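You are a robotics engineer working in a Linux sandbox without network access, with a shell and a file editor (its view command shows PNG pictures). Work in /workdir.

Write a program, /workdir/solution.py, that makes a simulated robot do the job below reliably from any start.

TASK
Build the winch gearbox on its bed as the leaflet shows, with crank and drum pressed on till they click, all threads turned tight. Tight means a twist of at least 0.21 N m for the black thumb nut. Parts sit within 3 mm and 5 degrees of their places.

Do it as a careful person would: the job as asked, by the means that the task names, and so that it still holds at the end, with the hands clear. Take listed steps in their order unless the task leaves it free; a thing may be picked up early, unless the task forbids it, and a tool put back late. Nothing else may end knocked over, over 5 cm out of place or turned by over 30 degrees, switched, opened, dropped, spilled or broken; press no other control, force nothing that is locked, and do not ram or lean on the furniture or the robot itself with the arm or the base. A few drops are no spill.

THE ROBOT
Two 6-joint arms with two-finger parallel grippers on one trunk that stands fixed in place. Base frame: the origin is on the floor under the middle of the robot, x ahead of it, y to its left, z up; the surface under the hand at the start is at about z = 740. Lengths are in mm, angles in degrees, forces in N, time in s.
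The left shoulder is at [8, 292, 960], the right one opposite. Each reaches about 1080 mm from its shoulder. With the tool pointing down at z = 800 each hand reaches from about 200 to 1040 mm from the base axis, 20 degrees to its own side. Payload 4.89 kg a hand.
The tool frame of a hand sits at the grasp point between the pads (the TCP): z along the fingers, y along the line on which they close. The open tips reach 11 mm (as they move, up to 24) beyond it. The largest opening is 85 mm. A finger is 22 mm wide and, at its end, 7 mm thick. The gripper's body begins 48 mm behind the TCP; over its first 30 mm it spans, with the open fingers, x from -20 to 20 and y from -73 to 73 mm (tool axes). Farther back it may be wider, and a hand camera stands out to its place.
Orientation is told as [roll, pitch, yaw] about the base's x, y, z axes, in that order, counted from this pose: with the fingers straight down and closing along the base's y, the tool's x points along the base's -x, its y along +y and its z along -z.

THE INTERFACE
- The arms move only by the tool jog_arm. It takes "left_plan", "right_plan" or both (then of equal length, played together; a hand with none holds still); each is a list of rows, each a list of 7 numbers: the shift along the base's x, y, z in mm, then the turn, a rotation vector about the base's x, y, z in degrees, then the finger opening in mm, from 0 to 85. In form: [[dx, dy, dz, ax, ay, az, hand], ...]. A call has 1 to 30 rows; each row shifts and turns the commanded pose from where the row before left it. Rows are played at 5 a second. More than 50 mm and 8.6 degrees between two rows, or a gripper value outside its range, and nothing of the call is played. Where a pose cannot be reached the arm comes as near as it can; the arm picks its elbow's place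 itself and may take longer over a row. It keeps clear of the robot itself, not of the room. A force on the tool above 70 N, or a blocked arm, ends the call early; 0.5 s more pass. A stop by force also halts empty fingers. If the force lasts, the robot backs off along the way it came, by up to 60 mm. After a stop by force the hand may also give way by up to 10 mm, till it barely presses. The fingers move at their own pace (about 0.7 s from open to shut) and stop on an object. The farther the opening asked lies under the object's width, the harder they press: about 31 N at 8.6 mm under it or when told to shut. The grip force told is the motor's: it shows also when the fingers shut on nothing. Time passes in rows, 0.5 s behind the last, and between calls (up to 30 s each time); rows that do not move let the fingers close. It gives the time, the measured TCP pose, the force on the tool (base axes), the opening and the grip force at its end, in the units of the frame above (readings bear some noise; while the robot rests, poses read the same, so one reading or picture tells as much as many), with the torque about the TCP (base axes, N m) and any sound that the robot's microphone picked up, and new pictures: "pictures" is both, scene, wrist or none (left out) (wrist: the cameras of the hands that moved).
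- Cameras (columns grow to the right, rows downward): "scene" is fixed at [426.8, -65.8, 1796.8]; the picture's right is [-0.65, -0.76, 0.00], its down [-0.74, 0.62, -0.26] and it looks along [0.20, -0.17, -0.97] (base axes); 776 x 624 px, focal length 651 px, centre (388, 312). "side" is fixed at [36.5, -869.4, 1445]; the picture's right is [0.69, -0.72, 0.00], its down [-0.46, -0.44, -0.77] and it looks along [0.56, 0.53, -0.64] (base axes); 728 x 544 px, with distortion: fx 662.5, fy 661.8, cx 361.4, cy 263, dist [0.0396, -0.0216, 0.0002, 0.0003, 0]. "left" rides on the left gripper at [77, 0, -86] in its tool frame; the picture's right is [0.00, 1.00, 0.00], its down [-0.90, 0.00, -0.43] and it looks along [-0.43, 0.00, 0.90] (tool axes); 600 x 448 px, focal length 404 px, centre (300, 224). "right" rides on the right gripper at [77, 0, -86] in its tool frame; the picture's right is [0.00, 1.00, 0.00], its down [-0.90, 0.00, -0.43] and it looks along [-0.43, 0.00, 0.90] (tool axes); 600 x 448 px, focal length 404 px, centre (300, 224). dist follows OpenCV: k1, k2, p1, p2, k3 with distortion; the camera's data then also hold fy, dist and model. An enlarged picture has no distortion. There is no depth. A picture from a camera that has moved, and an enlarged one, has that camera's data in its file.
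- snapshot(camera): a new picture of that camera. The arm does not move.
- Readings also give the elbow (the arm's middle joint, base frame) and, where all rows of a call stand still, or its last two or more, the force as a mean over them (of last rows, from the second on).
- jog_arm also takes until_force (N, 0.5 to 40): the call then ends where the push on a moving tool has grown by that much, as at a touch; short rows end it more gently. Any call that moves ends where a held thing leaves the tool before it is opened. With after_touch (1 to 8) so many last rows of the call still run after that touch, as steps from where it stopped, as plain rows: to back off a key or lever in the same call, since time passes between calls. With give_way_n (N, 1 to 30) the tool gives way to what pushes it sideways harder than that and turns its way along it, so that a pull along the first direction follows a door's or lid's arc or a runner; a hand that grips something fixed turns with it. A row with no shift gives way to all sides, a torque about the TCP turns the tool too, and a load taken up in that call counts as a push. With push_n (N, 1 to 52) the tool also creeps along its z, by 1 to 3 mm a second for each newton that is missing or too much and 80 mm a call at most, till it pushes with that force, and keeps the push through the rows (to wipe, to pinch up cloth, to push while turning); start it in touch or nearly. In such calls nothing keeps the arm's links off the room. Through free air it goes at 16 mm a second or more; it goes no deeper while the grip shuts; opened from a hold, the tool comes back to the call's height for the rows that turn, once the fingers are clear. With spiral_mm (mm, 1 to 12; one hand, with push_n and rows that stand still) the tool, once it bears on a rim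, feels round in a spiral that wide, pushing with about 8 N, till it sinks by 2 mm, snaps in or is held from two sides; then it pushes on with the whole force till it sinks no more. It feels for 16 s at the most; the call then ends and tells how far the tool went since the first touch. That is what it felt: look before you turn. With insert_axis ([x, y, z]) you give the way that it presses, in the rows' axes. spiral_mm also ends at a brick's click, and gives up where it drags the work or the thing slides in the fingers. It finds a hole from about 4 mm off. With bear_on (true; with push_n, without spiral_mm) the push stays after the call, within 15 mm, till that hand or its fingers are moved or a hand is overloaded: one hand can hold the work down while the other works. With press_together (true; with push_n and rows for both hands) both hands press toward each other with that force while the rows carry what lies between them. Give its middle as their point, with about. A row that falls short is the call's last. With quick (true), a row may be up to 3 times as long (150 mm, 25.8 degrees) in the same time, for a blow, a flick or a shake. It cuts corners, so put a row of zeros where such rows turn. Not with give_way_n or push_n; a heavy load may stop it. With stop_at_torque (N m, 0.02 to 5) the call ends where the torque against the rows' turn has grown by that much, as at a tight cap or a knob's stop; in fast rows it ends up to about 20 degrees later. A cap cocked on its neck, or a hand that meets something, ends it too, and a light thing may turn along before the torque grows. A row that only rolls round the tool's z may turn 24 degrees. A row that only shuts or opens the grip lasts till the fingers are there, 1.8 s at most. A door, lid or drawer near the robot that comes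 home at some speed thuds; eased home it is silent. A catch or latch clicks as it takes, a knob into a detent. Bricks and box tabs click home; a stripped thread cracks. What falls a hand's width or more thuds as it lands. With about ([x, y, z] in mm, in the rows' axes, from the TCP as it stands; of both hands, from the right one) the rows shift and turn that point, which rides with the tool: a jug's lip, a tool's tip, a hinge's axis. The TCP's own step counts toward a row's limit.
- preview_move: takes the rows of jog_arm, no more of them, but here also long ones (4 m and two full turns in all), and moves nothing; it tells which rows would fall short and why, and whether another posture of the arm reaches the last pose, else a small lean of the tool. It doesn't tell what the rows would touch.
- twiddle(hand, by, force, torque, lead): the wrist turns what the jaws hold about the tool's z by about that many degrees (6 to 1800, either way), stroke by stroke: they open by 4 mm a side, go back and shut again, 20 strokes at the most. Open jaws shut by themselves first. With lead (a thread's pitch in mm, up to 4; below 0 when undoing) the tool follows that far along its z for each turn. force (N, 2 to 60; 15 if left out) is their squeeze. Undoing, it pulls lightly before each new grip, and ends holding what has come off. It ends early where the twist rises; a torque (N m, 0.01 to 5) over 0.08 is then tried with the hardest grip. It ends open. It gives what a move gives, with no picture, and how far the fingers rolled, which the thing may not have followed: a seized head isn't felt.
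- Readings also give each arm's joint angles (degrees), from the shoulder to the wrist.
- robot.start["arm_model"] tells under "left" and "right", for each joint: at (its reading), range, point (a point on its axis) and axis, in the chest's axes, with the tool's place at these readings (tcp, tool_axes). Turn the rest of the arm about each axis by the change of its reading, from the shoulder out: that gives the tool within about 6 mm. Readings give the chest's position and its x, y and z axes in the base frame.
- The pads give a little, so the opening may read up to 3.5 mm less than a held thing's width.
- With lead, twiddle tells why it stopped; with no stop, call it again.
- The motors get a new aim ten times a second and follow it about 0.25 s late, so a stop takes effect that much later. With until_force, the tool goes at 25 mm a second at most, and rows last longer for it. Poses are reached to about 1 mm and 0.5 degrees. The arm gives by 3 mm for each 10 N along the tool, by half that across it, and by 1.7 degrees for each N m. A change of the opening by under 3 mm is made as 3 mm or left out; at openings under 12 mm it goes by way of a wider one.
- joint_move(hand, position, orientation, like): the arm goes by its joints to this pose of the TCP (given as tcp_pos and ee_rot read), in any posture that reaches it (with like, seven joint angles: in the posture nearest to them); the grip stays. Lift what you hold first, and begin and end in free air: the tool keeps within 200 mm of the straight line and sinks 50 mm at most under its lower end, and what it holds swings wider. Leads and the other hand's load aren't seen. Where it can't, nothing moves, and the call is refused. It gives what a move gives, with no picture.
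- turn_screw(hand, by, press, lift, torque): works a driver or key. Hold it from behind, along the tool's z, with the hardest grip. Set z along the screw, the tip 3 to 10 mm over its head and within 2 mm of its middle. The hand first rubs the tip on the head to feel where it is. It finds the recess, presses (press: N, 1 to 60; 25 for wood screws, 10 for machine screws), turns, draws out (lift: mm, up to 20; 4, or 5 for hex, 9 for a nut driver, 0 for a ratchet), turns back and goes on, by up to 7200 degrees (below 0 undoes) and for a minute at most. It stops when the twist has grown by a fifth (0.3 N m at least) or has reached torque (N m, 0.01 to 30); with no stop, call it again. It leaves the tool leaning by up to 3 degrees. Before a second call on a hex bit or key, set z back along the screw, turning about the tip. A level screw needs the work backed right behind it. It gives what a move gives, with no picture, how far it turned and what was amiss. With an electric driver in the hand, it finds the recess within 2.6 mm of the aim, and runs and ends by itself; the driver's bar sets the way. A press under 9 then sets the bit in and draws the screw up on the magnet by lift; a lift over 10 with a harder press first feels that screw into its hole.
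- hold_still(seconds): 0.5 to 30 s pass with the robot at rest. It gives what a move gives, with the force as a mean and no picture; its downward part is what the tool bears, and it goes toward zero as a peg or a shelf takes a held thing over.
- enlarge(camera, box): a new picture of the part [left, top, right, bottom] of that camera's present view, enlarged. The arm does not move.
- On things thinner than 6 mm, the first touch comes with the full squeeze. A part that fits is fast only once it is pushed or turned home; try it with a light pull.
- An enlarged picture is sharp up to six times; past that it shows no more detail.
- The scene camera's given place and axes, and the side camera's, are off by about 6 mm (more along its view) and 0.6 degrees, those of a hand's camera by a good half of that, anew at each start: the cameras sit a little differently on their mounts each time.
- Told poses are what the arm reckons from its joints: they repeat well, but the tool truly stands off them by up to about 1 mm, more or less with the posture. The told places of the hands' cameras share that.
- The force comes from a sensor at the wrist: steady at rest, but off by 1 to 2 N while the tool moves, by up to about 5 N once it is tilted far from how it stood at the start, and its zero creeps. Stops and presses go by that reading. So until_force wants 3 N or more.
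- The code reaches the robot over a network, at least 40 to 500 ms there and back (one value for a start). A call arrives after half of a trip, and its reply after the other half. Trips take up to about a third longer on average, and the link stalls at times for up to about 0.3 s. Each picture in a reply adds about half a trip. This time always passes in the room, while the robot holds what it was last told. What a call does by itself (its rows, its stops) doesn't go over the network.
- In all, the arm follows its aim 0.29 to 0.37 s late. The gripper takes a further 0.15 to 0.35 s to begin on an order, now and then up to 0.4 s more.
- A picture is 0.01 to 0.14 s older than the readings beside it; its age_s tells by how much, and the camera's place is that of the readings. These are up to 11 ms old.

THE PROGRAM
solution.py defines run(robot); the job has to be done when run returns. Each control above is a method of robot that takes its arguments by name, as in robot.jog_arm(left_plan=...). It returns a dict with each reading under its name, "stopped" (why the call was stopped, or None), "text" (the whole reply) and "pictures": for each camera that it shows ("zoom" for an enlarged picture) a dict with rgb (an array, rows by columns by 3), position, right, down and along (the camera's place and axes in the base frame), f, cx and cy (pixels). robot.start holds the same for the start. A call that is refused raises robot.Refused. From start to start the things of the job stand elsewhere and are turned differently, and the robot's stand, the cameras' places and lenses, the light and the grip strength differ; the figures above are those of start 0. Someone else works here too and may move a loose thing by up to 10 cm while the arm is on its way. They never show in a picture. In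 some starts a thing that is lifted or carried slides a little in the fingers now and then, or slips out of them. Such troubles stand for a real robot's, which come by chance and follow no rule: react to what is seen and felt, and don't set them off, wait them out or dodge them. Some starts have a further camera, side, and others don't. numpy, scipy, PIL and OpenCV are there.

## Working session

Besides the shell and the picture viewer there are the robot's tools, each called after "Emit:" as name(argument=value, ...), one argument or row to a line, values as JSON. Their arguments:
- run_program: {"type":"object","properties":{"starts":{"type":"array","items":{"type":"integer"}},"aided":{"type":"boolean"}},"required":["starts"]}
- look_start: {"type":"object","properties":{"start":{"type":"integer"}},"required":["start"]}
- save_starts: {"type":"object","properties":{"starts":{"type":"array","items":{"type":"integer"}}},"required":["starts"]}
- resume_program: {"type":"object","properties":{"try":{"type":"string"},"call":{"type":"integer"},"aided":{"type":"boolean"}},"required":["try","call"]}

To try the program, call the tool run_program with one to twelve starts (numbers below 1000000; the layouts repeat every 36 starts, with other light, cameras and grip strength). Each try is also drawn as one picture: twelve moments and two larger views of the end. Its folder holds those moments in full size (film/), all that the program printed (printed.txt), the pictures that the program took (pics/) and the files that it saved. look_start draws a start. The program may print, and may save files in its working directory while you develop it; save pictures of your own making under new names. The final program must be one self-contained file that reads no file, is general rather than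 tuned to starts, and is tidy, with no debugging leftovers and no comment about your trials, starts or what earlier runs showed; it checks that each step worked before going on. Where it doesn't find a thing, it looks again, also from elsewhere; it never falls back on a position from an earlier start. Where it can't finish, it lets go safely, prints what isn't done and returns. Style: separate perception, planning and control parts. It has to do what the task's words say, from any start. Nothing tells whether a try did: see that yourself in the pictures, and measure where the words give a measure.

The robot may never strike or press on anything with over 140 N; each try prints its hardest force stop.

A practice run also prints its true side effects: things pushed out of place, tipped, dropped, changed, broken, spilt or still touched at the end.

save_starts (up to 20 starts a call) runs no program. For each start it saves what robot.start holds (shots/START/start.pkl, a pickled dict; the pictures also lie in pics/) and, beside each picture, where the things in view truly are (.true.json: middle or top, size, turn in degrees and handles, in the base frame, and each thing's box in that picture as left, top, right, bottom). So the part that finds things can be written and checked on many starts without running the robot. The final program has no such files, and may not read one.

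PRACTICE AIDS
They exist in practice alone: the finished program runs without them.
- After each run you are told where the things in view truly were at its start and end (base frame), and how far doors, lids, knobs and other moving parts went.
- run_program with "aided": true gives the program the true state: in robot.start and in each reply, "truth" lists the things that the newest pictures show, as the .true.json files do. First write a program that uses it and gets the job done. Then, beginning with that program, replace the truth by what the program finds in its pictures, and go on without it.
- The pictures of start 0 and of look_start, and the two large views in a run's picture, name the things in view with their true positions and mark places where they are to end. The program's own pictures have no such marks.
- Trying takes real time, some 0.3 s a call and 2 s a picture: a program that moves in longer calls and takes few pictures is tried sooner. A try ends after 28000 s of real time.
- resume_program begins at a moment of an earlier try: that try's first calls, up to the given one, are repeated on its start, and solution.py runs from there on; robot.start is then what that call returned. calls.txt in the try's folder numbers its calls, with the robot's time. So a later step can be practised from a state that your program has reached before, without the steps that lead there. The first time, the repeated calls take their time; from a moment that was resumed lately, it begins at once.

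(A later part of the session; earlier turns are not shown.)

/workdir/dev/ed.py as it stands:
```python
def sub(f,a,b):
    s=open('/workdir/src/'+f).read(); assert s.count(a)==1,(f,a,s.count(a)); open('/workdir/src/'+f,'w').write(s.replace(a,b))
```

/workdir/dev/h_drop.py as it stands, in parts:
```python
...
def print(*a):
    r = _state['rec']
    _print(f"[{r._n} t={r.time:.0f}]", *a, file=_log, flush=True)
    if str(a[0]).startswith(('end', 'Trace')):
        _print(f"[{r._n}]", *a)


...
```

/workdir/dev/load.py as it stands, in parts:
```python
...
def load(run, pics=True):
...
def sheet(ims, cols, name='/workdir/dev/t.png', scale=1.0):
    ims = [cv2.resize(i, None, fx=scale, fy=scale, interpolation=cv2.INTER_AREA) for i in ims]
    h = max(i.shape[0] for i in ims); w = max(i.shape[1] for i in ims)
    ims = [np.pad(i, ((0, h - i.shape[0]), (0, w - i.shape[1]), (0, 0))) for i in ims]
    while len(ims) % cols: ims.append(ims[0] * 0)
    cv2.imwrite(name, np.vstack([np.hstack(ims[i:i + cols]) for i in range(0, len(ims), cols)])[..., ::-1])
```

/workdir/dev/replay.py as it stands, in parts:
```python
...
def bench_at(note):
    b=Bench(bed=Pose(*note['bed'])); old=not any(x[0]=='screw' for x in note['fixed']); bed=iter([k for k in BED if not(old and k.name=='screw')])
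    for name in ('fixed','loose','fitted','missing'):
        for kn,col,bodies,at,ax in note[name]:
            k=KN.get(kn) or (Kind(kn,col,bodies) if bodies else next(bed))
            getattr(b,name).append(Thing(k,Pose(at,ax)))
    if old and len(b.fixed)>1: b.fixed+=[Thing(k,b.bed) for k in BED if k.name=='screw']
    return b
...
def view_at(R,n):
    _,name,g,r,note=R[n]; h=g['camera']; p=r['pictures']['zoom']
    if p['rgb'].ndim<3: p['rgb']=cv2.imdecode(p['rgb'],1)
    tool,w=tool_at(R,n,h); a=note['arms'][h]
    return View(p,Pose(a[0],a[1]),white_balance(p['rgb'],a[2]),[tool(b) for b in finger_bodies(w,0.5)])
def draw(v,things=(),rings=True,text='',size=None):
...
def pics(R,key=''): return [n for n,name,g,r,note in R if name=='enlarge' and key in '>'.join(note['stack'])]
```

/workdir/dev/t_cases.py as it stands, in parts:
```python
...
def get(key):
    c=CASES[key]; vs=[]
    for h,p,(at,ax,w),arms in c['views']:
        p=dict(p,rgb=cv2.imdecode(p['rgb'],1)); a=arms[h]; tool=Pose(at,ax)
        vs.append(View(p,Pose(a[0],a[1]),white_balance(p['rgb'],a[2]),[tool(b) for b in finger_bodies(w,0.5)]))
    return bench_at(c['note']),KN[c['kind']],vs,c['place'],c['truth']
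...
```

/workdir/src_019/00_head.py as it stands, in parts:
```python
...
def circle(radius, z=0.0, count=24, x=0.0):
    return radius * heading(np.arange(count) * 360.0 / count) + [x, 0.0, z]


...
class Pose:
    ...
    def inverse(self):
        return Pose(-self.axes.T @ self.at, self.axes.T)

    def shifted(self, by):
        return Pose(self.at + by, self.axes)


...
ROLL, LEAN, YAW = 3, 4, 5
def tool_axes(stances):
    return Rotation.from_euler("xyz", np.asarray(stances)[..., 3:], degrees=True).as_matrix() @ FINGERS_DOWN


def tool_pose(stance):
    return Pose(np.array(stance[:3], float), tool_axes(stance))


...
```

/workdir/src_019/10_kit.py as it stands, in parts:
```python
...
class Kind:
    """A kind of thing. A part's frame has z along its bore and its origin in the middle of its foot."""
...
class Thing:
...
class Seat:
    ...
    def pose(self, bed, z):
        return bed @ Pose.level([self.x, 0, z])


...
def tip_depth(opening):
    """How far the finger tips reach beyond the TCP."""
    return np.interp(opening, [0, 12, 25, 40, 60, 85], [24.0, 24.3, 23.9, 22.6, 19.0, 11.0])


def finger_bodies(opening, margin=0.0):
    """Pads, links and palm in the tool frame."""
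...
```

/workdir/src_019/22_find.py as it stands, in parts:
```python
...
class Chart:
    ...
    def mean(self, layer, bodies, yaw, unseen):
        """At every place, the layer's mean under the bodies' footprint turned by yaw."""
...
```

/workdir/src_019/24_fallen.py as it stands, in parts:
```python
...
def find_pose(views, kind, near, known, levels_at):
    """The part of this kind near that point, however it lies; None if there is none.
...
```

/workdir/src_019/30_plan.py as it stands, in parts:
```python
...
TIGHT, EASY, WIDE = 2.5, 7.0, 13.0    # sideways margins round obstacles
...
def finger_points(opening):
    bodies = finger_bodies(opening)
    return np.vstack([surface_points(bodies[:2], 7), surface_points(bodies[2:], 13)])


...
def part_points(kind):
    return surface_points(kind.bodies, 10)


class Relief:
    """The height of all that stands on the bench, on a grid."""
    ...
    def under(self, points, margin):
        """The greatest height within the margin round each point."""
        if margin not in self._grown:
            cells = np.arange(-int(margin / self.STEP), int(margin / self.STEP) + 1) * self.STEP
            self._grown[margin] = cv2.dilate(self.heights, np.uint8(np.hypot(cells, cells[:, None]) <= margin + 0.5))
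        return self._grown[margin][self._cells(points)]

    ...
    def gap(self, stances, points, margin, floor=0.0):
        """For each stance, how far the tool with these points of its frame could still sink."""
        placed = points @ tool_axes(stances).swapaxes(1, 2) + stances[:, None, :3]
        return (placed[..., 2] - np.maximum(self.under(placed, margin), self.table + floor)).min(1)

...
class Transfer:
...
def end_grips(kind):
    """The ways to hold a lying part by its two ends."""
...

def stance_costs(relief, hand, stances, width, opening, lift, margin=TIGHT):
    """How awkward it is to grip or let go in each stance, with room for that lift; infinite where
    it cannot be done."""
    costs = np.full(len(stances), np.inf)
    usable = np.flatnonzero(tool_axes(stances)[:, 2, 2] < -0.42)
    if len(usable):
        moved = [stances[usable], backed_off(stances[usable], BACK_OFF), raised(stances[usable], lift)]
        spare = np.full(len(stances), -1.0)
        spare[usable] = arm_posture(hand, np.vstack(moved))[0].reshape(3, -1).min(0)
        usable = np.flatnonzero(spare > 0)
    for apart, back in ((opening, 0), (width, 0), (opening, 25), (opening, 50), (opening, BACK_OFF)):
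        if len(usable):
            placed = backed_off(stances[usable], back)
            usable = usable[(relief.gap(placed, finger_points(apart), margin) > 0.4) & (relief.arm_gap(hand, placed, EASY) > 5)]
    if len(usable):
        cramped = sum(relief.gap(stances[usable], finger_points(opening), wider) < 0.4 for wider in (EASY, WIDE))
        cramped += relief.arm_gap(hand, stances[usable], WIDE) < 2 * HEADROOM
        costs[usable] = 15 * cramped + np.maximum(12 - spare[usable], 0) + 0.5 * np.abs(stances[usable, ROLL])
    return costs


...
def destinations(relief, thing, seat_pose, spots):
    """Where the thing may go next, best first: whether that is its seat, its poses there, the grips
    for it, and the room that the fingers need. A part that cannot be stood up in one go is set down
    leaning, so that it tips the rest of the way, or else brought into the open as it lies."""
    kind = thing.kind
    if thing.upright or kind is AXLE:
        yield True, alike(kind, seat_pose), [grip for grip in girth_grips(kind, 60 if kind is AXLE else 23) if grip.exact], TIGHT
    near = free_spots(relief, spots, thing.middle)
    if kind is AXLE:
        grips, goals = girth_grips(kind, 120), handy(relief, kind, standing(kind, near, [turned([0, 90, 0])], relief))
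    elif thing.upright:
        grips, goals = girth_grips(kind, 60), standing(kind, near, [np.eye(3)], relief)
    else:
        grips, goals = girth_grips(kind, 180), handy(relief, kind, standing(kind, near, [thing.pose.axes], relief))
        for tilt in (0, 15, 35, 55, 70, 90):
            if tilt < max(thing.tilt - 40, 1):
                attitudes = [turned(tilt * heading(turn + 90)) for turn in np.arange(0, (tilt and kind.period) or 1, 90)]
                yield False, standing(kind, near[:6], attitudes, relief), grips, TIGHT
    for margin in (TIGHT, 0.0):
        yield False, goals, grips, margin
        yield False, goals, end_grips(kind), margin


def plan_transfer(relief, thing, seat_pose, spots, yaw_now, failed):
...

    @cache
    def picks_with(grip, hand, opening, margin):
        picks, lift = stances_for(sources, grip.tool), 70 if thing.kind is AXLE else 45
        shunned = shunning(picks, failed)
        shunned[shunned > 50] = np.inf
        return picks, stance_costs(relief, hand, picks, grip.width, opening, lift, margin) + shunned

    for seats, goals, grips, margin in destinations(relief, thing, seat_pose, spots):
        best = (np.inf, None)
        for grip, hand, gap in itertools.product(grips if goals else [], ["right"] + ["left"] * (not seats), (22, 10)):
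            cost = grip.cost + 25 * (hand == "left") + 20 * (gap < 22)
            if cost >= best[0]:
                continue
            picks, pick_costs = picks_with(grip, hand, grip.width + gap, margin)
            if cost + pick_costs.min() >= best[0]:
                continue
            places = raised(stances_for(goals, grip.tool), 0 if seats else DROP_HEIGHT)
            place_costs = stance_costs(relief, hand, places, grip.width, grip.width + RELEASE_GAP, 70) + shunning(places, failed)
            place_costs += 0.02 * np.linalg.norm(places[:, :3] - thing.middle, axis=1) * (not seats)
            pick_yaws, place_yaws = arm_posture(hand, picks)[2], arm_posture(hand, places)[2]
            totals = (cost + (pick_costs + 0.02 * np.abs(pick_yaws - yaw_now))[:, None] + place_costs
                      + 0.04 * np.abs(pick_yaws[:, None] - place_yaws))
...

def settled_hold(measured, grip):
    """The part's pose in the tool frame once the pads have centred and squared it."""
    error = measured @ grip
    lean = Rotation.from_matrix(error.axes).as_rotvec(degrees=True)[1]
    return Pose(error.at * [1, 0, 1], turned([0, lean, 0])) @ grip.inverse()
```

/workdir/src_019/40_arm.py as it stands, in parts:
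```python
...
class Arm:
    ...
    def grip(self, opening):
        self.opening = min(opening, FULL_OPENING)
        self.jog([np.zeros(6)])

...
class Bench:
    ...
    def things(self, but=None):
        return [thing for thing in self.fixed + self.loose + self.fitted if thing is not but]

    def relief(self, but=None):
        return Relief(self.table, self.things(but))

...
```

View /workdir/dev/t.png

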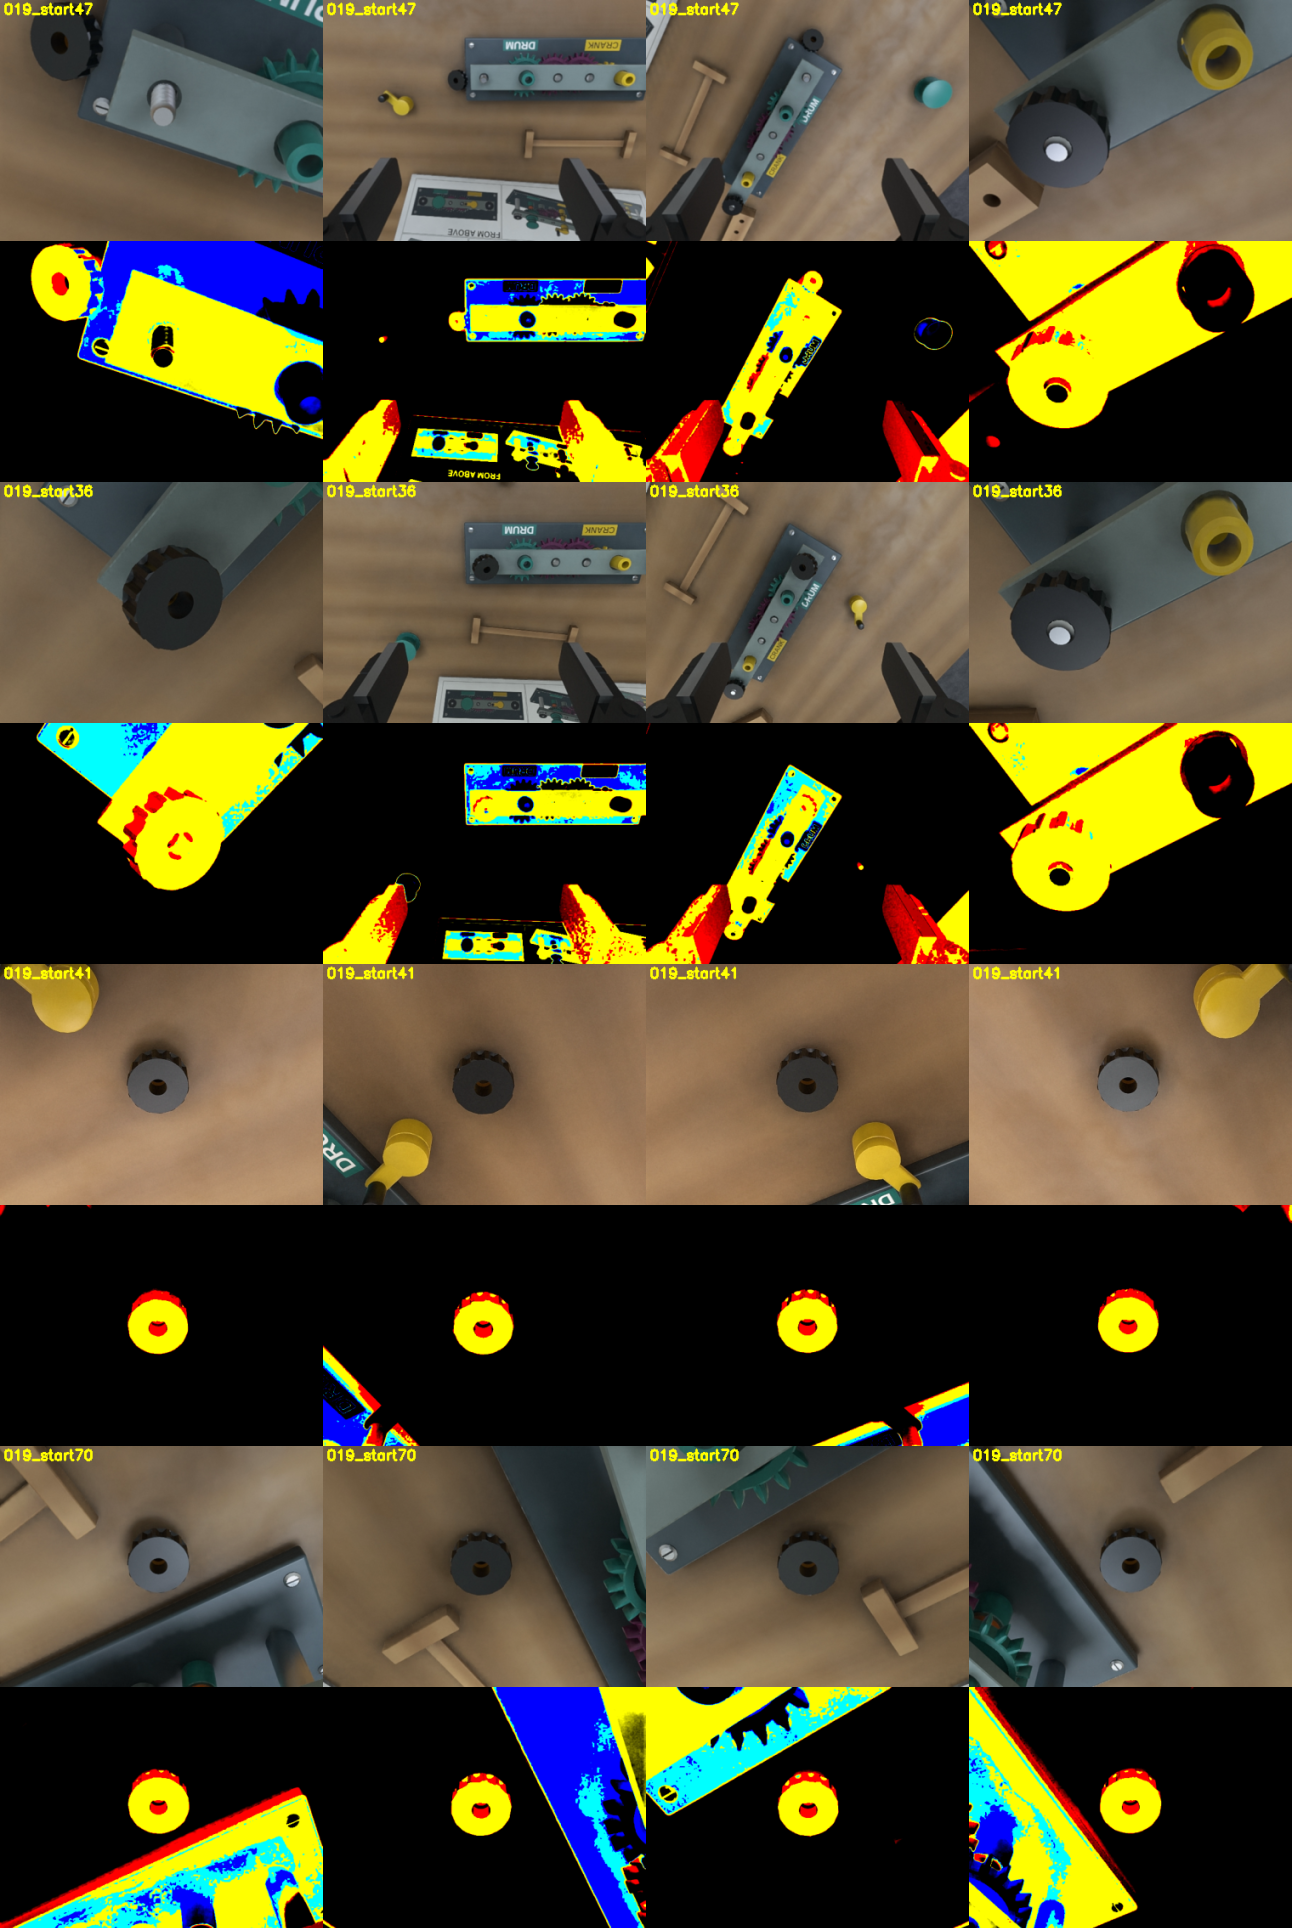

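```bash
cd /workdir/dev; for d in ../runs/0*; do if [ -f $d/log.txt ]; then grep -H -E "left the tool|slipped" $d/log.txt | sed 's/.*runs.//; s/.log.txt//; s/; the commanded.*//; s/(right hand): the held thing//' ; fi; done | cut -c1-110; ls ../runs | cut -c1-3 | sort | uniq -c | tr '\n' ' '
```

```text
012_start1:96 LOST black thumb nut carry from [ 737. -378.  767.    0.    0.    0.] at [ 700. -331.  899.   -0
012_start11:74 LOST black thumb nut carry from [ 705. -593.  767.    0.    0.    0.] at [ 779. -424.  900.   -
012_start15:100 LOST drum gear carry from [691.  99. 775.   0.   0.   0.] at [667.   3. 900.   0.  -0.  23.] s
012_start16:58 LOST long spacer back from [ 812. -549.  766.    0.    0.    0.] at [ 812. -549.  846.    0.   
014_start0:[92 t=200] axle 4: stopped in row 16  left the tool
014_start26:[157 t=314] crank pinion: stopped in row 13  left the tool
014_start5:[104 t=234] short spacer: stopped in row 26  left the tool
016_start1:[860 t=1848] axle 2: stopped in row 18  left the tool
016_start15:[298 t=977] drum: stopped in row 7  left the tool
016_start16:[165 t=384] axle 4: stopped in row 11  left the tool
016_start16:[260 t=603] long spacer: stopped in row 13  left the tool
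017_start21:[75 t=163] axle 2: stopped in row 12  left the tool
017_start24:[166 t=366] long spacer: stopped in row 4  left the tool
017_start29:[110 t=244] axle 3: stopped in row 5  left the tool
017_start31:[171 t=397] axle 4: stopped in row 14  left the tool
018_start66:[99 t=222] axle 4: stopped in row 13  left the tool
018_start66:[118 t=264] axle 4: stopped in row 10  left the tool
018_start66:[236 t=563] bridge: stopped in row 10  left the tool
019_start39:[684 t=2172] crank: stopped in row 4  left the tool
019_start54:[428 t=1026] thumb nut 1: stopped in row 5  left the tool
019_start56:[86 t=218] axle 3: stopped in row 23  left the tool
019_start70:[162 t=400] axle 3: stopped in row 5  left the tool
019_start70:[205 t=507] short spacer: stopped in row 7  left the tool
020_start1076:[76 t=174] axle 2: stopped in row 7  left the tool
      1 003       1 004       1 005       1 006       1 007       1 008       6 009       1 010       1 011      12 012       3 013      12 014       8 015      10 016      12 017      12 018      12 019      12 020 
```

```bash
cd /workdir/dev; head -40 h_phys.py; sed -n '225,262p' ../runs/019_start48/calls.txt | cut -c1-140; cat ../runs/019_start48/log.txt | tail -14
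```

```text
CAL = {k: np.array(v) for k, v in {0: [0.1973229307493975, -0.25898688981078366, 2.8662496636957973, -0.02825241948431371, -0.2811208009193581, 0.1090240093487648, 632.4575516303843, -350.0330364818077, 770.0275017875933, -90.01147593387368, 38.146557267796], 3: [2.2146412789685463, -2.498648275826994, -2.9743885109099697, -0.17905211455919431, -0.08373223732564633, 0.01014678069276279, 531.3080097109232, -249.00118325969208, 769.1095672364867, -89.9962248500513, 38.099659330924204], 14: [5.250698260375083, -1.5590384107653952, 5.046320716805158, -0.18345440330275053, -0.09159576968561946, 0.16438433659683102, 832.0963253617134, -249.55924096233423, 768.9745122585963, -89.96707303541119, 38.14581542578291], 21: [1.768241696967166, 0.12494246373776259, 4.370694931462186, 0.12270659689430022, -0.06605102733770504, 0.27244298368995157, 831.2623283839712, -249.97626264479092, 768.5071502137035, -90.02972936935005, 38.201078618694744], 26: [3.7510991917953294, -0.5880125344550067, -0.3802239703250072, -0.18393967939080844, -0.20679701606637504, -0.042180999287941764, 730.5153230063831, -249.6844427679648, 770.3733017623705, -89.93846109664715, 38.029874171185845], 32: [-1.6926535367999158, -0.23149244186506193, 5.888072475000234, -0.029282860011479797, 0.28977481814771605, -0.08774018583349627, 782.2697141788731, -250.0585681422282, 770.8937598400424, -90.12807843145266, 38.10455701938328]}.items()}
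class A:
    def __init__(s, robot, hand):
        s.robot, s.hand, s.r, s.opening = robot, hand, robot.start, 85.
    def get(s, n): return np.array(s.r[f'{s.hand}_{n}'], float)
    @property
    def stance(s): return np.append(s.get('tcp_pos'), s.get('ee_rot'))
    def jog(s, rows, **k):
        s.r = s.robot.jog_arm(**{s.hand + '_plan': [[float(v) for v in r] for r in rows]}, **k); return s.r
    def go(s, *way, opening=None, pace=1., **k):
        if opening is not None: s.opening = opening
        way = np.array([s.stance, *way], float)
        cost = np.maximum(np.linalg.norm(np.diff(way[:, :3], axis=0), axis=1) / 45, np.linalg.norm(np.diff(way[:, 3:], axis=0), axis=1) / 8) / pace
        S = np.r_[0, np.cumsum(cost + 1e-9)]
        n = 1
        while True:
            steps = np.minimum(np.minimum(np.arange(1, n + 1), np.arange(n, 0, -1)) / 3, 1)
            if steps.sum() >= S[-1]: break
            n += 1
        at = np.r_[0, np.cumsum(steps)] / steps.sum() * S[-1]
        P = [tool_pose([np.interp(a, S, way[:, i]) for i in range(6)]) for a in at]
        rows = [[*(b.at - a.at), *Rotation.from_matrix(b.axes @ a.axes.T).as_rotvec(degrees=True), s.opening] for a, b in zip(P, P[1:])] + [[0] * 6 + [s.opening]]
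        for i in range(0, len(rows), 30):
            s.jog(rows[i:i + 30], **k)
            if s.r['stopped']: break
        return s.r
    def grip(s, opening):
        s.opening = opening
        return s.jog([[0] * 6 + [opening]] * 1)
    def say(s, tag):
        print(f"{s.robot._n} {tag}: {s.stance.round(1)} F{s.get('ft_force').round(1)} M{s.get('moment').round(2)} w{s.get('width'):.1f} g{s.get('finger_force'):.0f}", (s.r.get('stopped') or '')[:70], s.r.get('sound') or '')

def run(robot):
    np.set_printoptions(suppress=True, linewidth=200)
    robot = Recorder(robot)
    T = robot.start['truth']
    x = CAL[0]
    corr = Pose(x[:3], turned(x[3:6])); table = x[8] - 30
    bed = Pose.level([x[6], x[7], table], x[9])
    L, R = A(robot, 'left'), A(robot, 'right')
225 551.1 s jog_arm
226 551.4 s enlarge
227 554.5 s jog_arm
228 554.8 s enlarge
229 557.9 s jog_arm
230 561.3 s jog_arm
231 563.5 s jog_arm
232 566.7 s jog_arm
233 568.5 s jog_arm
234 570.3 s jog_arm
235 570.5 s enlarge
236 575.3 s jog_arm
237 575.6 s enlarge
238 581.4 s jog_arm
239 581.6 s enlarge
240 585.2 s jog_arm
241 585.4 s enlarge
242 590.4 s jog_arm
243 590.6 s enlarge
244 595.6 s jog_arm
245 595.9 s enlarge
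246 598.5 s jog_arm
247 598.7 s enlarge
248 603.0 s jog_arm
249 603.2 s enlarge
250 607.4 s jog_arm
251 607.6 s enlarge
252 611.9 s jog_arm
253 612.1 s enlarge
254 631.9 s jog_arm
255 632.1 s enlarge
256 637.9 s jog_arm
257 638.2 s enlarge
258 640.8 s jog_arm
259 641.0 s enlarge
260 645.3 s jog_arm
261 645.5 s enlarge
262 649.8 s jog_arm
[233 t=568] bridge: injected drop
[241 t=585] bridge: it is not on its seat
[253 t=612] bridge: there is no way to take it
[265 t=654] bridge: there is no way to take it
[277 t=693] bridge: there is no way to take it
[289 t=733] bridge: there is no way to take it
[301 t=772] bridge: there is no way to take it
[313 t=814] bridge: there is no way to take it
[325 t=852] bridge: there is no way to take it
[337 t=894] bridge: there is no way to take it
[349 t=935] bridge: there is no way to take it
[361 t=975] bridge: there is no way to take it
[361 t=975] gave up on the bridge. Not done: bridge, thumb nut 1, thumb nut 2, drum, crank
[362 t=995] end, 5 to do, cpu 181, t 995
```

```bash
cd /workdir; python3 dev/show.py 019_start68 292 400 | grep -E "pick|place" | cut -c1-200 | head -40; python3 dev/show.py 019_start59 120 200 | grep -E "pick|place" | cut -c1-200 | head -20
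```

```text
302 r pick>send>travel>jog_arm 7r[7 58 -33 -14 5 19]30  -> 758.1 -69.4 844.1 | -0 -30 -101 w 30.4 F 0 0 0  
303 r pick>jog_arm 5r[-3 -17 -30 -0 -0 0]30  -> 755.7 -87.1 813.9 | 0 -30 -101 w 30.4 F 0 1 0  
304 r pick>feel>jog_arm 13r[-5 -19 -35 -0 0 0]30 until_=8.0 -> 752.9 -102.3 787.2 | 0 -30 -101 w 30.4 F 0 0 1 row 13: touch; the commanded pose now lies on the row's line, as far a 
305 r pick>back_off>jog_arm 7r[7 37 65 0 0 0]30  -> 759.9 -65.1 852.2 | -0 -30 -101 w 30.4 F 0 1 -1  
318 r pick>send>travel>jog_arm 16r[6 37 -16 19 7 100]30  -> 752.0 -105.8 859.6 | 0 8 -20 w 30.1 F -1 -0 -0  
319 r pick>send>travel>jog_arm 16r[6 37 -16 -10 17 100]30  -> 757.9 -69.2 843.0 | -0 30 79 w 30.1 F 0 0 0  
320 r pick>jog_arm 5r[-3 -17 -29 -0 0 0]30  -> 755.1 -86.6 813.8 | 0 30 79 w 30.1 F 0 1 0  
321 r pick>feel>jog_arm 13r[-4 -19 -35 0 -0 0]30 until_=8.0 -> 751.7 -101.6 787.2 | -0 30 80 w 30.1 F -0 1 2 row 13: touch; the commanded pose now lies on the row's line, as far a 
322 r pick>back_off>jog_arm 7r[7 37 65 0 0 0]30  -> 758.7 -64.1 851.6 | -0 30 80 w 30.1 F 1 2 -0  
335 r pick>send>travel>jog_arm 7r[11 76 -32 -14 5 19]18  -> 759.1 -65.7 844.2 | -0 -30 -101 w 17.6 F 0 0 0  
336 r pick>jog_arm 5r[-3 -17 -30 0 -0 0]18  -> 756.0 -82.3 814.5 | 0 -30 -101 w 17.6 F 0 1 -0  
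337 r pick>feel>jog_arm 13r[-4 -20 -35 0 0 0]18 until_=8.0 -> 752.3 -97.4 788.0 | 0 -30 -101 w 17.6 F 1 1 2 row 13: touch; the commanded pose now lies on the row's line, as far a 
338 r pick>back_off>jog_arm 7r[7 37 65 0 0 0]18  -> 759.7 -60.5 852.6 | 0 -30 -101 w 17.6 F 0 1 -0  
351 r pick>send>travel>jog_arm 10r[-13 -55 -32 42 -16 19]30  -> 733.6 -196.9 844.2 | 0 30 -101 w 30.4 F -1 -1 -0  
352 r pick>jog_arm 5r[3 18 -30 0 0 -0]30  -> 736.6 -178.9 814.0 | -0 30 -102 w 30.4 F -0 -1 -0  
353 r pick>feel>jog_arm 13r[4 19 -35 -0 -0 0]30 until_=8.0 -> 739.5 -167.7 794.1 | 1 30 -101 w 30.1 F -1 -2 0 row 10: touch; the commanded pose now lies on the row's line, as far a 
354 r pick>back_off>jog_arm 7r[-8 -37 65 0 0 0]30  -> 731.0 -204.4 859.0 | 0 30 -101 w 30.4 F -1 -1 -1  
367 r pick>send>travel>jog_arm 16r[6 35 -16 19 7 99]30  -> 752.9 -106.6 860.8 | 0 7 -21 w 30.1 F -1 -1 -0  
368 r pick>send>travel>jog_arm 16r[6 35 -16 -10 18 99]30  -> 758.2 -71.9 845.4 | 0 30 79 w 30.1 F 1 1 -0  
369 r pick>jog_arm 5r[-3 -16 -32 0 -0 -0]30  -> 755.1 -88.8 814.0 | 0 30 79 w 30.1 F 1 1 0  
370 r pick>feel>jog_arm 13r[-4 -19 -35 0 -0 0]30 until_=8.0 -> 752.2 -103.5 787.1 | 0 30 79 w 30.4 F -1 0 2 row 13: touch; the commanded pose now lies on the row's line, as far a 
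371 r pick>back_off>jog_arm 7r[8 37 65 0 0 0]30  -> 759.9 -65.8 851.1 | 0 30 79 w 30.1 F 0 1 -0  
384 r pick>send>travel>jog_arm 10r[-14 -52 -32 42 -16 19]30  -> 733.7 -195.1 845.2 | -0 30 -101 w 30.4 F -1 -1 -0  
385 r pick>jog_arm 5r[3 17 -31 -0 -0 -0]30  -> 737.4 -178.0 813.5 | -0 30 -101 w 30.4 F -1 -2 -0  
386 r pick>feel>jog_arm 13r[4 19 -34 -0 -0 -0]30 until_=8.0 -> 739.3 -166.7 794.1 | 1 30 -102 w 30.4 F -1 -2 0 row 10: touch; the commanded pose now lies on the row's line, as far a 
387 r pick>back_off>jog_arm 7r[-8 -37 65 0 0 0]30  -> 731.0 -204.1 859.1 | 0 30 -102 w 30.4 F -1 -1 -1  
400 r pick>send>travel>jog_arm 7r[9 64 -32 -13 5 19]18  -> 756.6 -78.4 844.4 | 0 -30 -101 w 18.4 F 0 1 0  
120 r pick>send>travel>jog_arm 18r[-3 11 -18 6 3 117]18  -> 672.4 -137.8 858.5 | 0 -8 -3 w 17.7 F -1 -0 -0  
121 r pick>send>travel>jog_arm 17r[-3 10 -17 -5 4 110]18  -> 668.8 -126.8 842.0 | 0 0 106 w 17.7 F -0 0 0  
122 r pick>jog_arm 5r[0 -0 -36 0 0 -0]18  -> 669.0 -127.0 806.0 | 0 0 106 w 17.7 F -1 1 0  
123 r pick>feel>jog_arm 13r[-0 -0 -40 0 0 -0]18 until_=8.0 -> 668.7 -127.2 773.7 | 0 0 106 w 17.1 F -2 1 -0 row 13: touch; the commanded pose now lies on the row's line, as far a 
124 r pick>back_off>jog_arm 7r[0 0 75 0 0 0]18  -> 668.9 -127.4 848.3 | 0 0 106 w 17.7 F 0 -0 -0  
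137 r pick>send>travel>jog_arm 18r[-4 13 -18 6 3 117]18  -> 672.9 -135.0 858.5 | -0 -8 -3 w 18.3 F -0 -1 0  
138 r pick>send>travel>jog_arm 17r[-4 12 -17 -5 4 109]18  -> 669.7 -122.8 841.7 | -0 0 106 w 18.3 F -0 -0 0  
139 r pick>jog_arm 5r[-1 -0 -36 0 0 -0]18  -> 668.1 -123.4 805.9 | -0 0 106 w 18.3 F -0 0 0  
140 r pick>feel>jog_arm 13r[0 0 -40 0 0 -0]18 until_=8.0 -> 668.8 -122.9 774.9 | 0 -0 106 w 18.3 F -0 -0 1 row 13: touch; the commanded pose now lies on the row's line, as far a 
141 r pick>back_off>jog_arm 7r[0 -0 75 0 0 0]18  -> 668.9 -124.2 849.7 | 0 -0 106 w 18.3 F 0 0 0  
154 r pick>send>travel>jog_arm 19r[-2 8 -18 3 2 124]18  -> 674.2 -140.1 857.2 | -0 -11 5 w 17.7 F -0 0 -0  
155 r pick>send>travel>jog_arm 19r[-2 6 -15 -3 2 102]18  -> 672.7 -133.6 842.0 | 0 -8 107 w 17.7 F -1 1 -0  
156 r pick>jog_arm 5r[-3 3 -34 -0 -0 -0]18  -> 669.6 -130.6 808.0 | -0 -8 107 w 17.7 F -0 0 0  
157 r pick>feel>jog_arm 13r[-1 5 -40 -0 0 -0]18 until_=8.0 -> 669.1 -125.3 770.9 | 0 -7 106 w 17.7 F -1 0 2 row 13: touch; the commanded pose now lies on the row's line, as far a 
158 r pick>back_off>jog_arm 7r[3 -9 74 0 0 0]18  -> 671.6 -134.0 845.3 | 0 -7 106 w 17.7 F -0 1 0  
```

```bash
cd /workdir/dev; cat > t_x.py <<'E'
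from replay import *
ims=[]
for run,a,b in (('019_start68',284,302),('019_start59',112,120)):
    R=load(run,False); P=[p for p in pics(R) if a<=p<=b][-4:]
    be=bench_at(R[P[-1]+2][4])
    for n in P:
        v=view_at(R,n); ims.append(draw(v,[(t,(255,0,0)) for t in be.things()+be.missing],rings=False,size=400,text=f'{run} {n}'))
    print([(t['name'],t['centre'],t['tilt']) for t in R[P[-1]][3]['truth'] if 'axle' in t['name']])
sheet(ims,4)
E
python3 t_x.py
```

```text
[('steel axle', [746.0, 9.0, 775.0], 0), ('steel axle', [686.0, -30.0, 770.0], 0), ('steel axle', [782.0, -193.0, 782.0], 0), ('steel axle', [748.0, -128.0, 756.0], 90), ('axle block', [748.0, -36.0, 751.0], 0)]
[('steel axle', [609.0, -83.0, 775.0], 0), ('steel axle', [617.0, -112.0, 775.0], 0), ('steel axle', [676.0, -153.0, 744.0], 90), ('steel axle', [732.0, -193.0, 782.0], 0), ('axle block', [621.0, -126.0, 751.0], 0)]
```

View /workdir/dev/t.png

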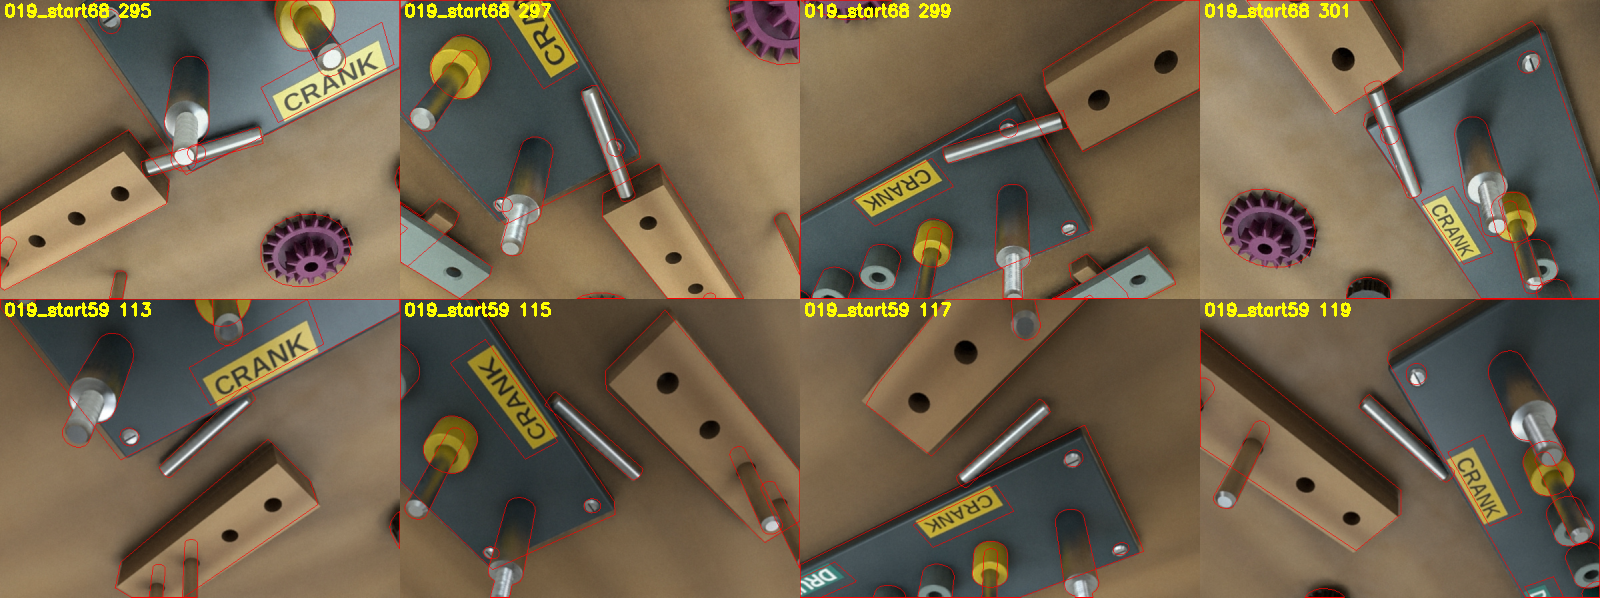

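```bash
cd /workdir/dev; python3 - <<'E'
from ed import sub
P='30_plan.py'
sub(P,'''def stance_costs(relief, hand, stances, width, opening, lift, margin=TIGHT):''','''def stance_costs(relief, hand, stances, width, opening, lift):''')
sub(P,'''usable = usable[(relief.gap(placed, finger_points(apart), margin) > 0.4)''','''usable = usable[(relief.gap(placed, finger_points(apart), TIGHT) > 0.4)''')
sub(P,'''    """Where the thing may go next, best first: whether that is its seat, its poses there, the grips
    for it, and the room that the fingers need. A part that cannot be stood up in one go is set down
    leaning, so that it tips the rest of the way, or else brought into the open as it lies."""''',
'''    """Where the thing may go next, best first: whether that is its seat, its poses there, and the grips
    for it. A part that cannot be stood up in one go is set down leaning, so that it tips the rest
    of the way, or else brought into the open as it lies."""''')
sub(P,''' if grip.exact], TIGHT''',''' if grip.exact]''')
sub(P,'''relief), grips, TIGHT
    for margin in (TIGHT, 0.0):
        yield False, goals, grips, margin
        yield False, goals, end_grips(kind), margin
''','''relief), grips
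    yield False, goals, grips
    yield False, goals, end_grips(kind)
''')
sub(P,'def picks_with(grip, hand, opening, margin):','def picks_with(grip, hand, opening):')
sub(P,'grip.width, opening, lift, margin) + shunned','grip.width, opening, lift) + shunned')
sub(P,'for seats, goals, grips, margin in destinations','for seats, goals, grips in destinations')
sub(P,'picks_with(grip, hand, grip.width + gap, margin)','picks_with(grip, hand, grip.width + gap)')
sub(P,'''def settled_hold(''','''def plan_drag(relief, thing):
    """How shut finger tips can bear on the thing and drag it towards the open: the hand, its stance
    and the shift. None if the thing is hemmed in."""
    points = thing.pose(part_points(thing.kind))

    def crowding(shift):
        way = points + np.linspace(5 / np.linalg.norm(shift), 1, 8)[:, None, None] * shift
        if (relief.under(way, 0) > way[..., 2] + 3).any():
            return np.inf
        return sum((relief.under(way[-1], margin) > relief.table + 1).mean() for margin in (EASY, WIDE, 2 * WIDE, 3 * WIDE))

    places = points[np.unique(np.round(points[:, :2] / 8), axis=0, return_index=True)[1]]
    stances = np.array([[*place, 0, lean, yaw] for place in places for lean in (0, 20, -20) for yaw in range(-180, 180, 30)])
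    tips = finger_points(0)[finger_points(0)[:, 2] > tip_depth(0) - 1]
    stances[:, :3] -= tip_depth(0) * tool_axes(stances)[:, :, 2]
    stances[:, 2] -= Relief(relief.table, [thing]).gap(stances, tips, 0)
    shifts = np.vstack([circle(length, count=16) for length in (20, 35, 50)])
    for shift in sorted((shift for shift in shifts if crowding(shift) < np.inf), key=crowding)[:8]:
        for hand in ("right", "left"):
            costs = np.linalg.norm((stances[:, :3] - thing.middle)[:, :2], axis=1) + np.abs(stances[:, LEAN])
            for share in (0, 0.5, 1):
                usable = costs < np.inf
                costs[usable] += stance_costs(relief, hand, stances[usable] + np.append(share * shift, [0, 0, 0]), 0, 0, 45) / 3
            if costs.min() < np.inf:
                return hand, stances[np.argmin(costs)], shift
    return None


def settled_hold(''')
E
cat > t_drag.py <<'E'
from t_cases import *
def one(key):
    b,kind,vs,place,tr=get(key); t=find_pose(vs,kind,place,b.things(),b.relief().levels)
    if not t: return key+' not found',None
    t0=time.process_time(); D=plan_drag(b.relief(),t); dt=time.process_time()-t0
    head=f'{key} {kind.name} {b.bed.inverse()(t.middle).round()} {t.tilt:.0f} {dt:.1f}s'
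    ims=[]
    for v in vs[:2]:
        th=[(t,(255,0,0))]
        if D: th+=[(Thing(kind,t.pose.shifted(D[2])),(0,255,0)),(Thing(Kind('f','',finger_bodies(0)[:2]),tool_pose(D[1])),(0,128,255))]
        ims.append(draw(v,th,rings=False,size=380,text=key))
    return head+(f' {D[0]} {D[1].round()} shift {D[2].round()}' if D else ' NO DRAG'),ims
if __name__=='__main__':
    out=[]
    for k in sys.argv[1:]:
        m,ims=one(k); print(m); out+=ims or []
    sheet(out,4)
E
python3 - <<'E'
import pickle
C=pickle.load(open('/workdir/dev/cases.pkl','rb'))
print([k for k,v in C.items() if v['kind']=='bridge']); print([k for k,v in C.items() if k.startswith(('017_start9:','019_start68:2','019_start68:3'))])
E
```

```text
['017_start22:416', '017_start24:328', '017_start26:249', '017_start26:261', '017_start28:424', '017_start29:448', '017_start29:460', '017_start7:353', '017_start7:365', '018_start66:250', '019_start36:232', '019_start39:360', '019_start41:281', '019_start48:247', '019_start48:259', '019_start50:401', '019_start50:416', '019_start56:307', '019_start68:757']
['017_start9:70', '017_start9:92', '017_start9:136', '017_start9:206', '017_start9:239', '017_start9:272', '017_start9:284', '019_start68:286', '019_start68:311', '019_start68:328', '019_start68:377', '019_start68:393']
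```

```bash
cd /workdir/dev; python3 t_drag.py 019_start48:247 019_start56:307 019_start50:401 019_start39:691 019_start59:113 019_start68:311 017_start26:249 017_start7:353 017_start9:272 017_start29:448
```

```text
019_start48:247 bridge [14. 63.  4.] 0 0.7s right [ 950. -256.  774.    0.   20.  -90.] shift [19. 46.  0.]
019_start56:307 bridge [-9. 65.  4.] 0 1.2s right [ 902. -236.  772.    0.    0. -150.] shift [13. 32.  0.]
019_start50:401 bridge [-12. 118.  16.] 0 1.1s right [ 956. -239.  786.    0.   20.  150.] shift [46. 19.  0.]
019_start39:691 crank [213. 219.  12.] 90 0.0s NO DRAG
019_start59:113 axle [-96. -55.   4.] 90 0.2s right [ 672. -140.  772.    0.    0.    0.] shift [-13.  32.   0.]
019_start68:311 axle [-120.  -35.   16.] 90 0.3s right [ 745. -134.  784.    0.    0.    0.] shift [-46. -19.   0.]
017_start26:249 bridge [14. 70. 10.] 26 0.1s NO DRAG
017_start7:353 bridge [-15.  57.   4.] 0 0.9s right [ 894. -240.  772.    0.    0.  -60.] shift [13. 32.  0.]
017_start9:272 long spacer [124.  62.   8.] 90 0.2s right [ 884. -374.  780.    0.    0. -150.] shift [ 0. 50.  0.]
017_start29:448 bridge [ 3. 83. 10.] 26 2.9s right [ 818. -247.  783.    0.    0. -150.] shift [19. 46.  0.]
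```

View /workdir/dev/t.png

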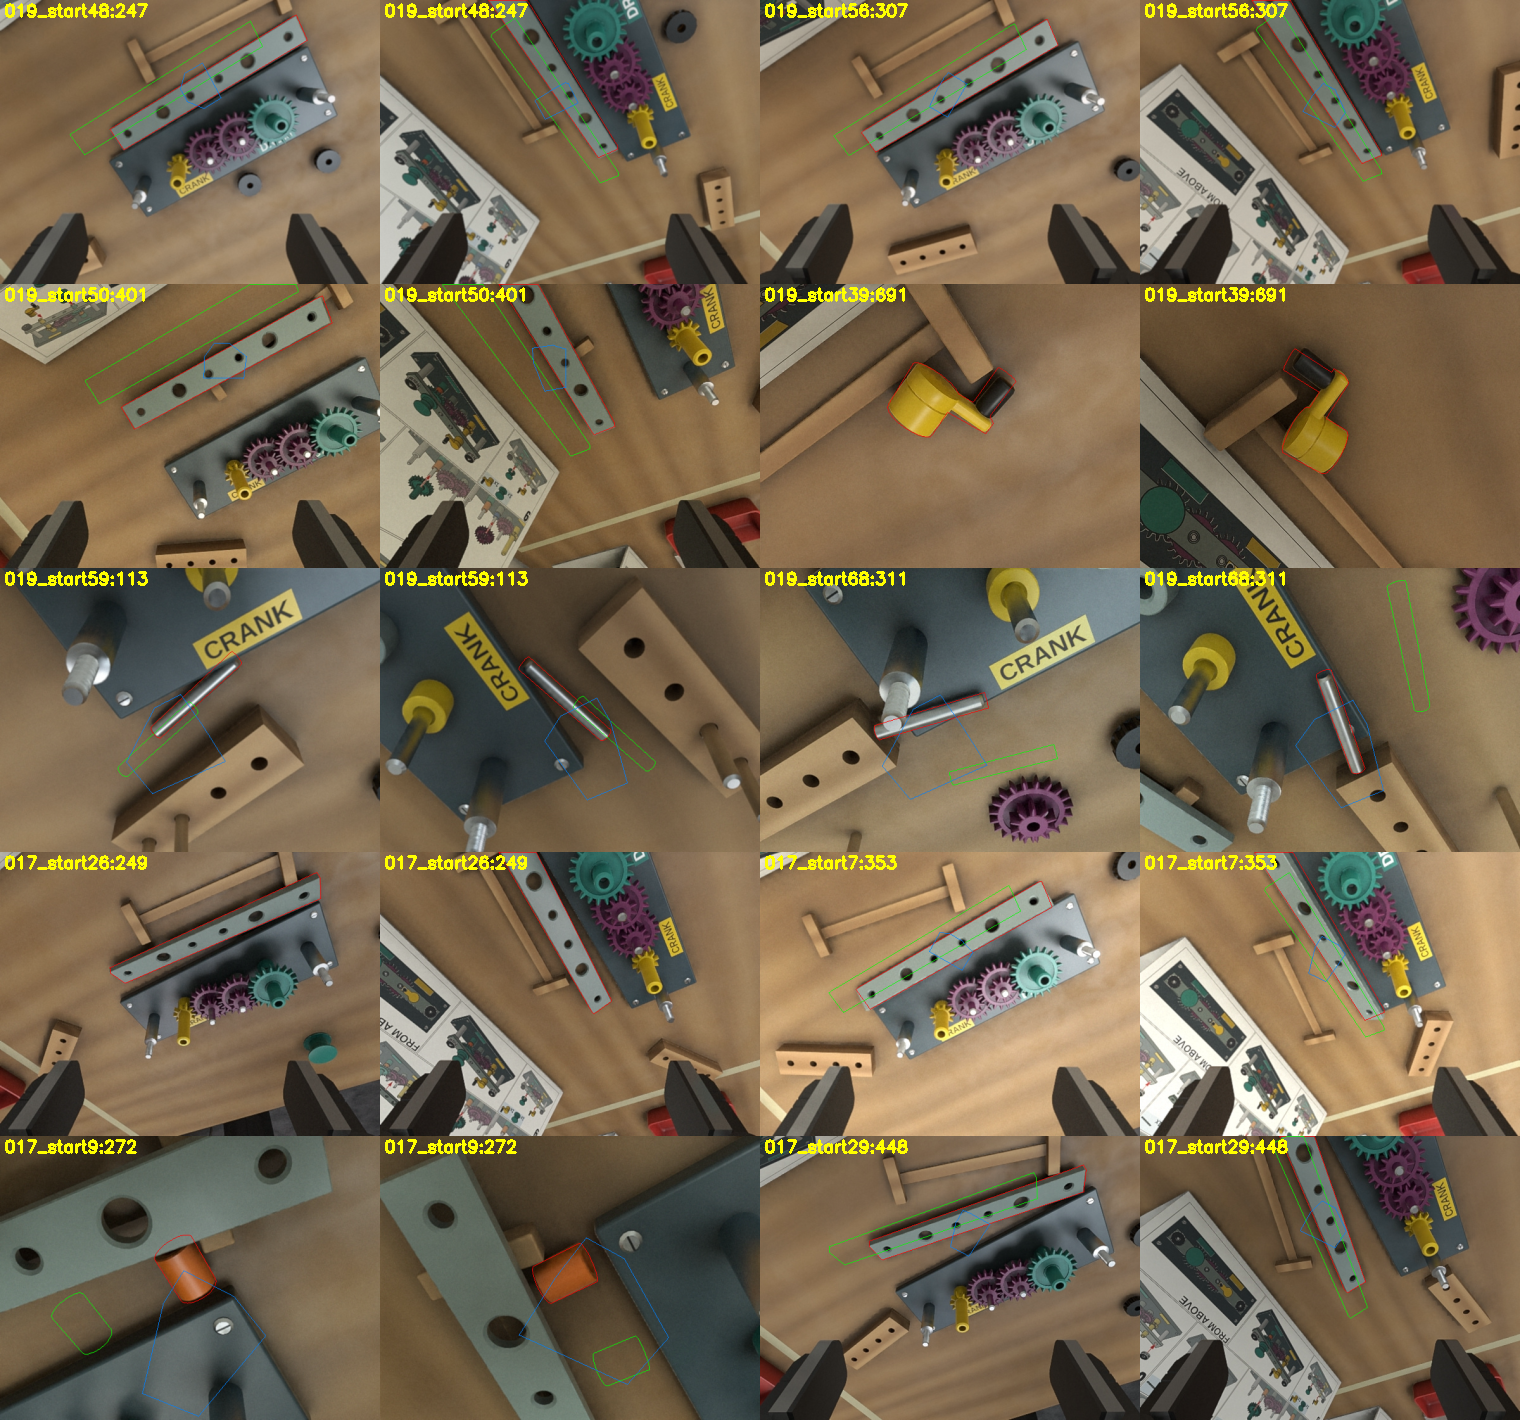

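```bash
cd /workdir/dev; cat > t_x.py <<'E'
from t_cases import *
ims=[]
for k in ('019_start39:691','019_start39:606','017_start26:249'):
    b,kind,vs,place,tr=get(k)
    for v in vs: ims.append(draw(v,[(t,(255,0,0)) for t in b.things()],rings=False,size=400,text=k))
sheet(ims,4)
E
python3 t_x.py; grep -n "crank\|bridge" ../runs/019_start39/log.txt | cut -c1-120
```

```text
9:[179 t=428] crank pinion: injected drop
10:[190 t=456] crank pinion: it is not on its seat
11:[236 t=582] done: crank pinion
18:[346 t=855] bridge: injected drop
19:[354 t=872] bridge: it is not on its seat
20:[389 t=978] done: bridge
27:[545 t=1700] crank: it is no longer where it was seen
28:[557 t=1728] crank: there is no way to take it
29:[569 t=1784] crank: there is no way to take it
30:[588 t=1859] crank: the fingers did not close on it
31:[600 t=1884] crank: there is no way to take it
32:[618 t=1960] crank: the fingers did not close on it
33:[637 t=2021] crank: the fingers did not close on it
34:[655 t=2079] crank: the fingers did not close on it
35:[667 t=2104] crank: there is no way to take it
36:[684 t=2172] crank: stopped in row 4 (right hand): the held thing left the tool; the commanded pose is now the measur
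37:[697 t=2200] crank: there is no way to take it
38:[709 t=2241] crank: there is no way to take it
39:[709 t=2241] gave up on the crank. Not done: crank
```

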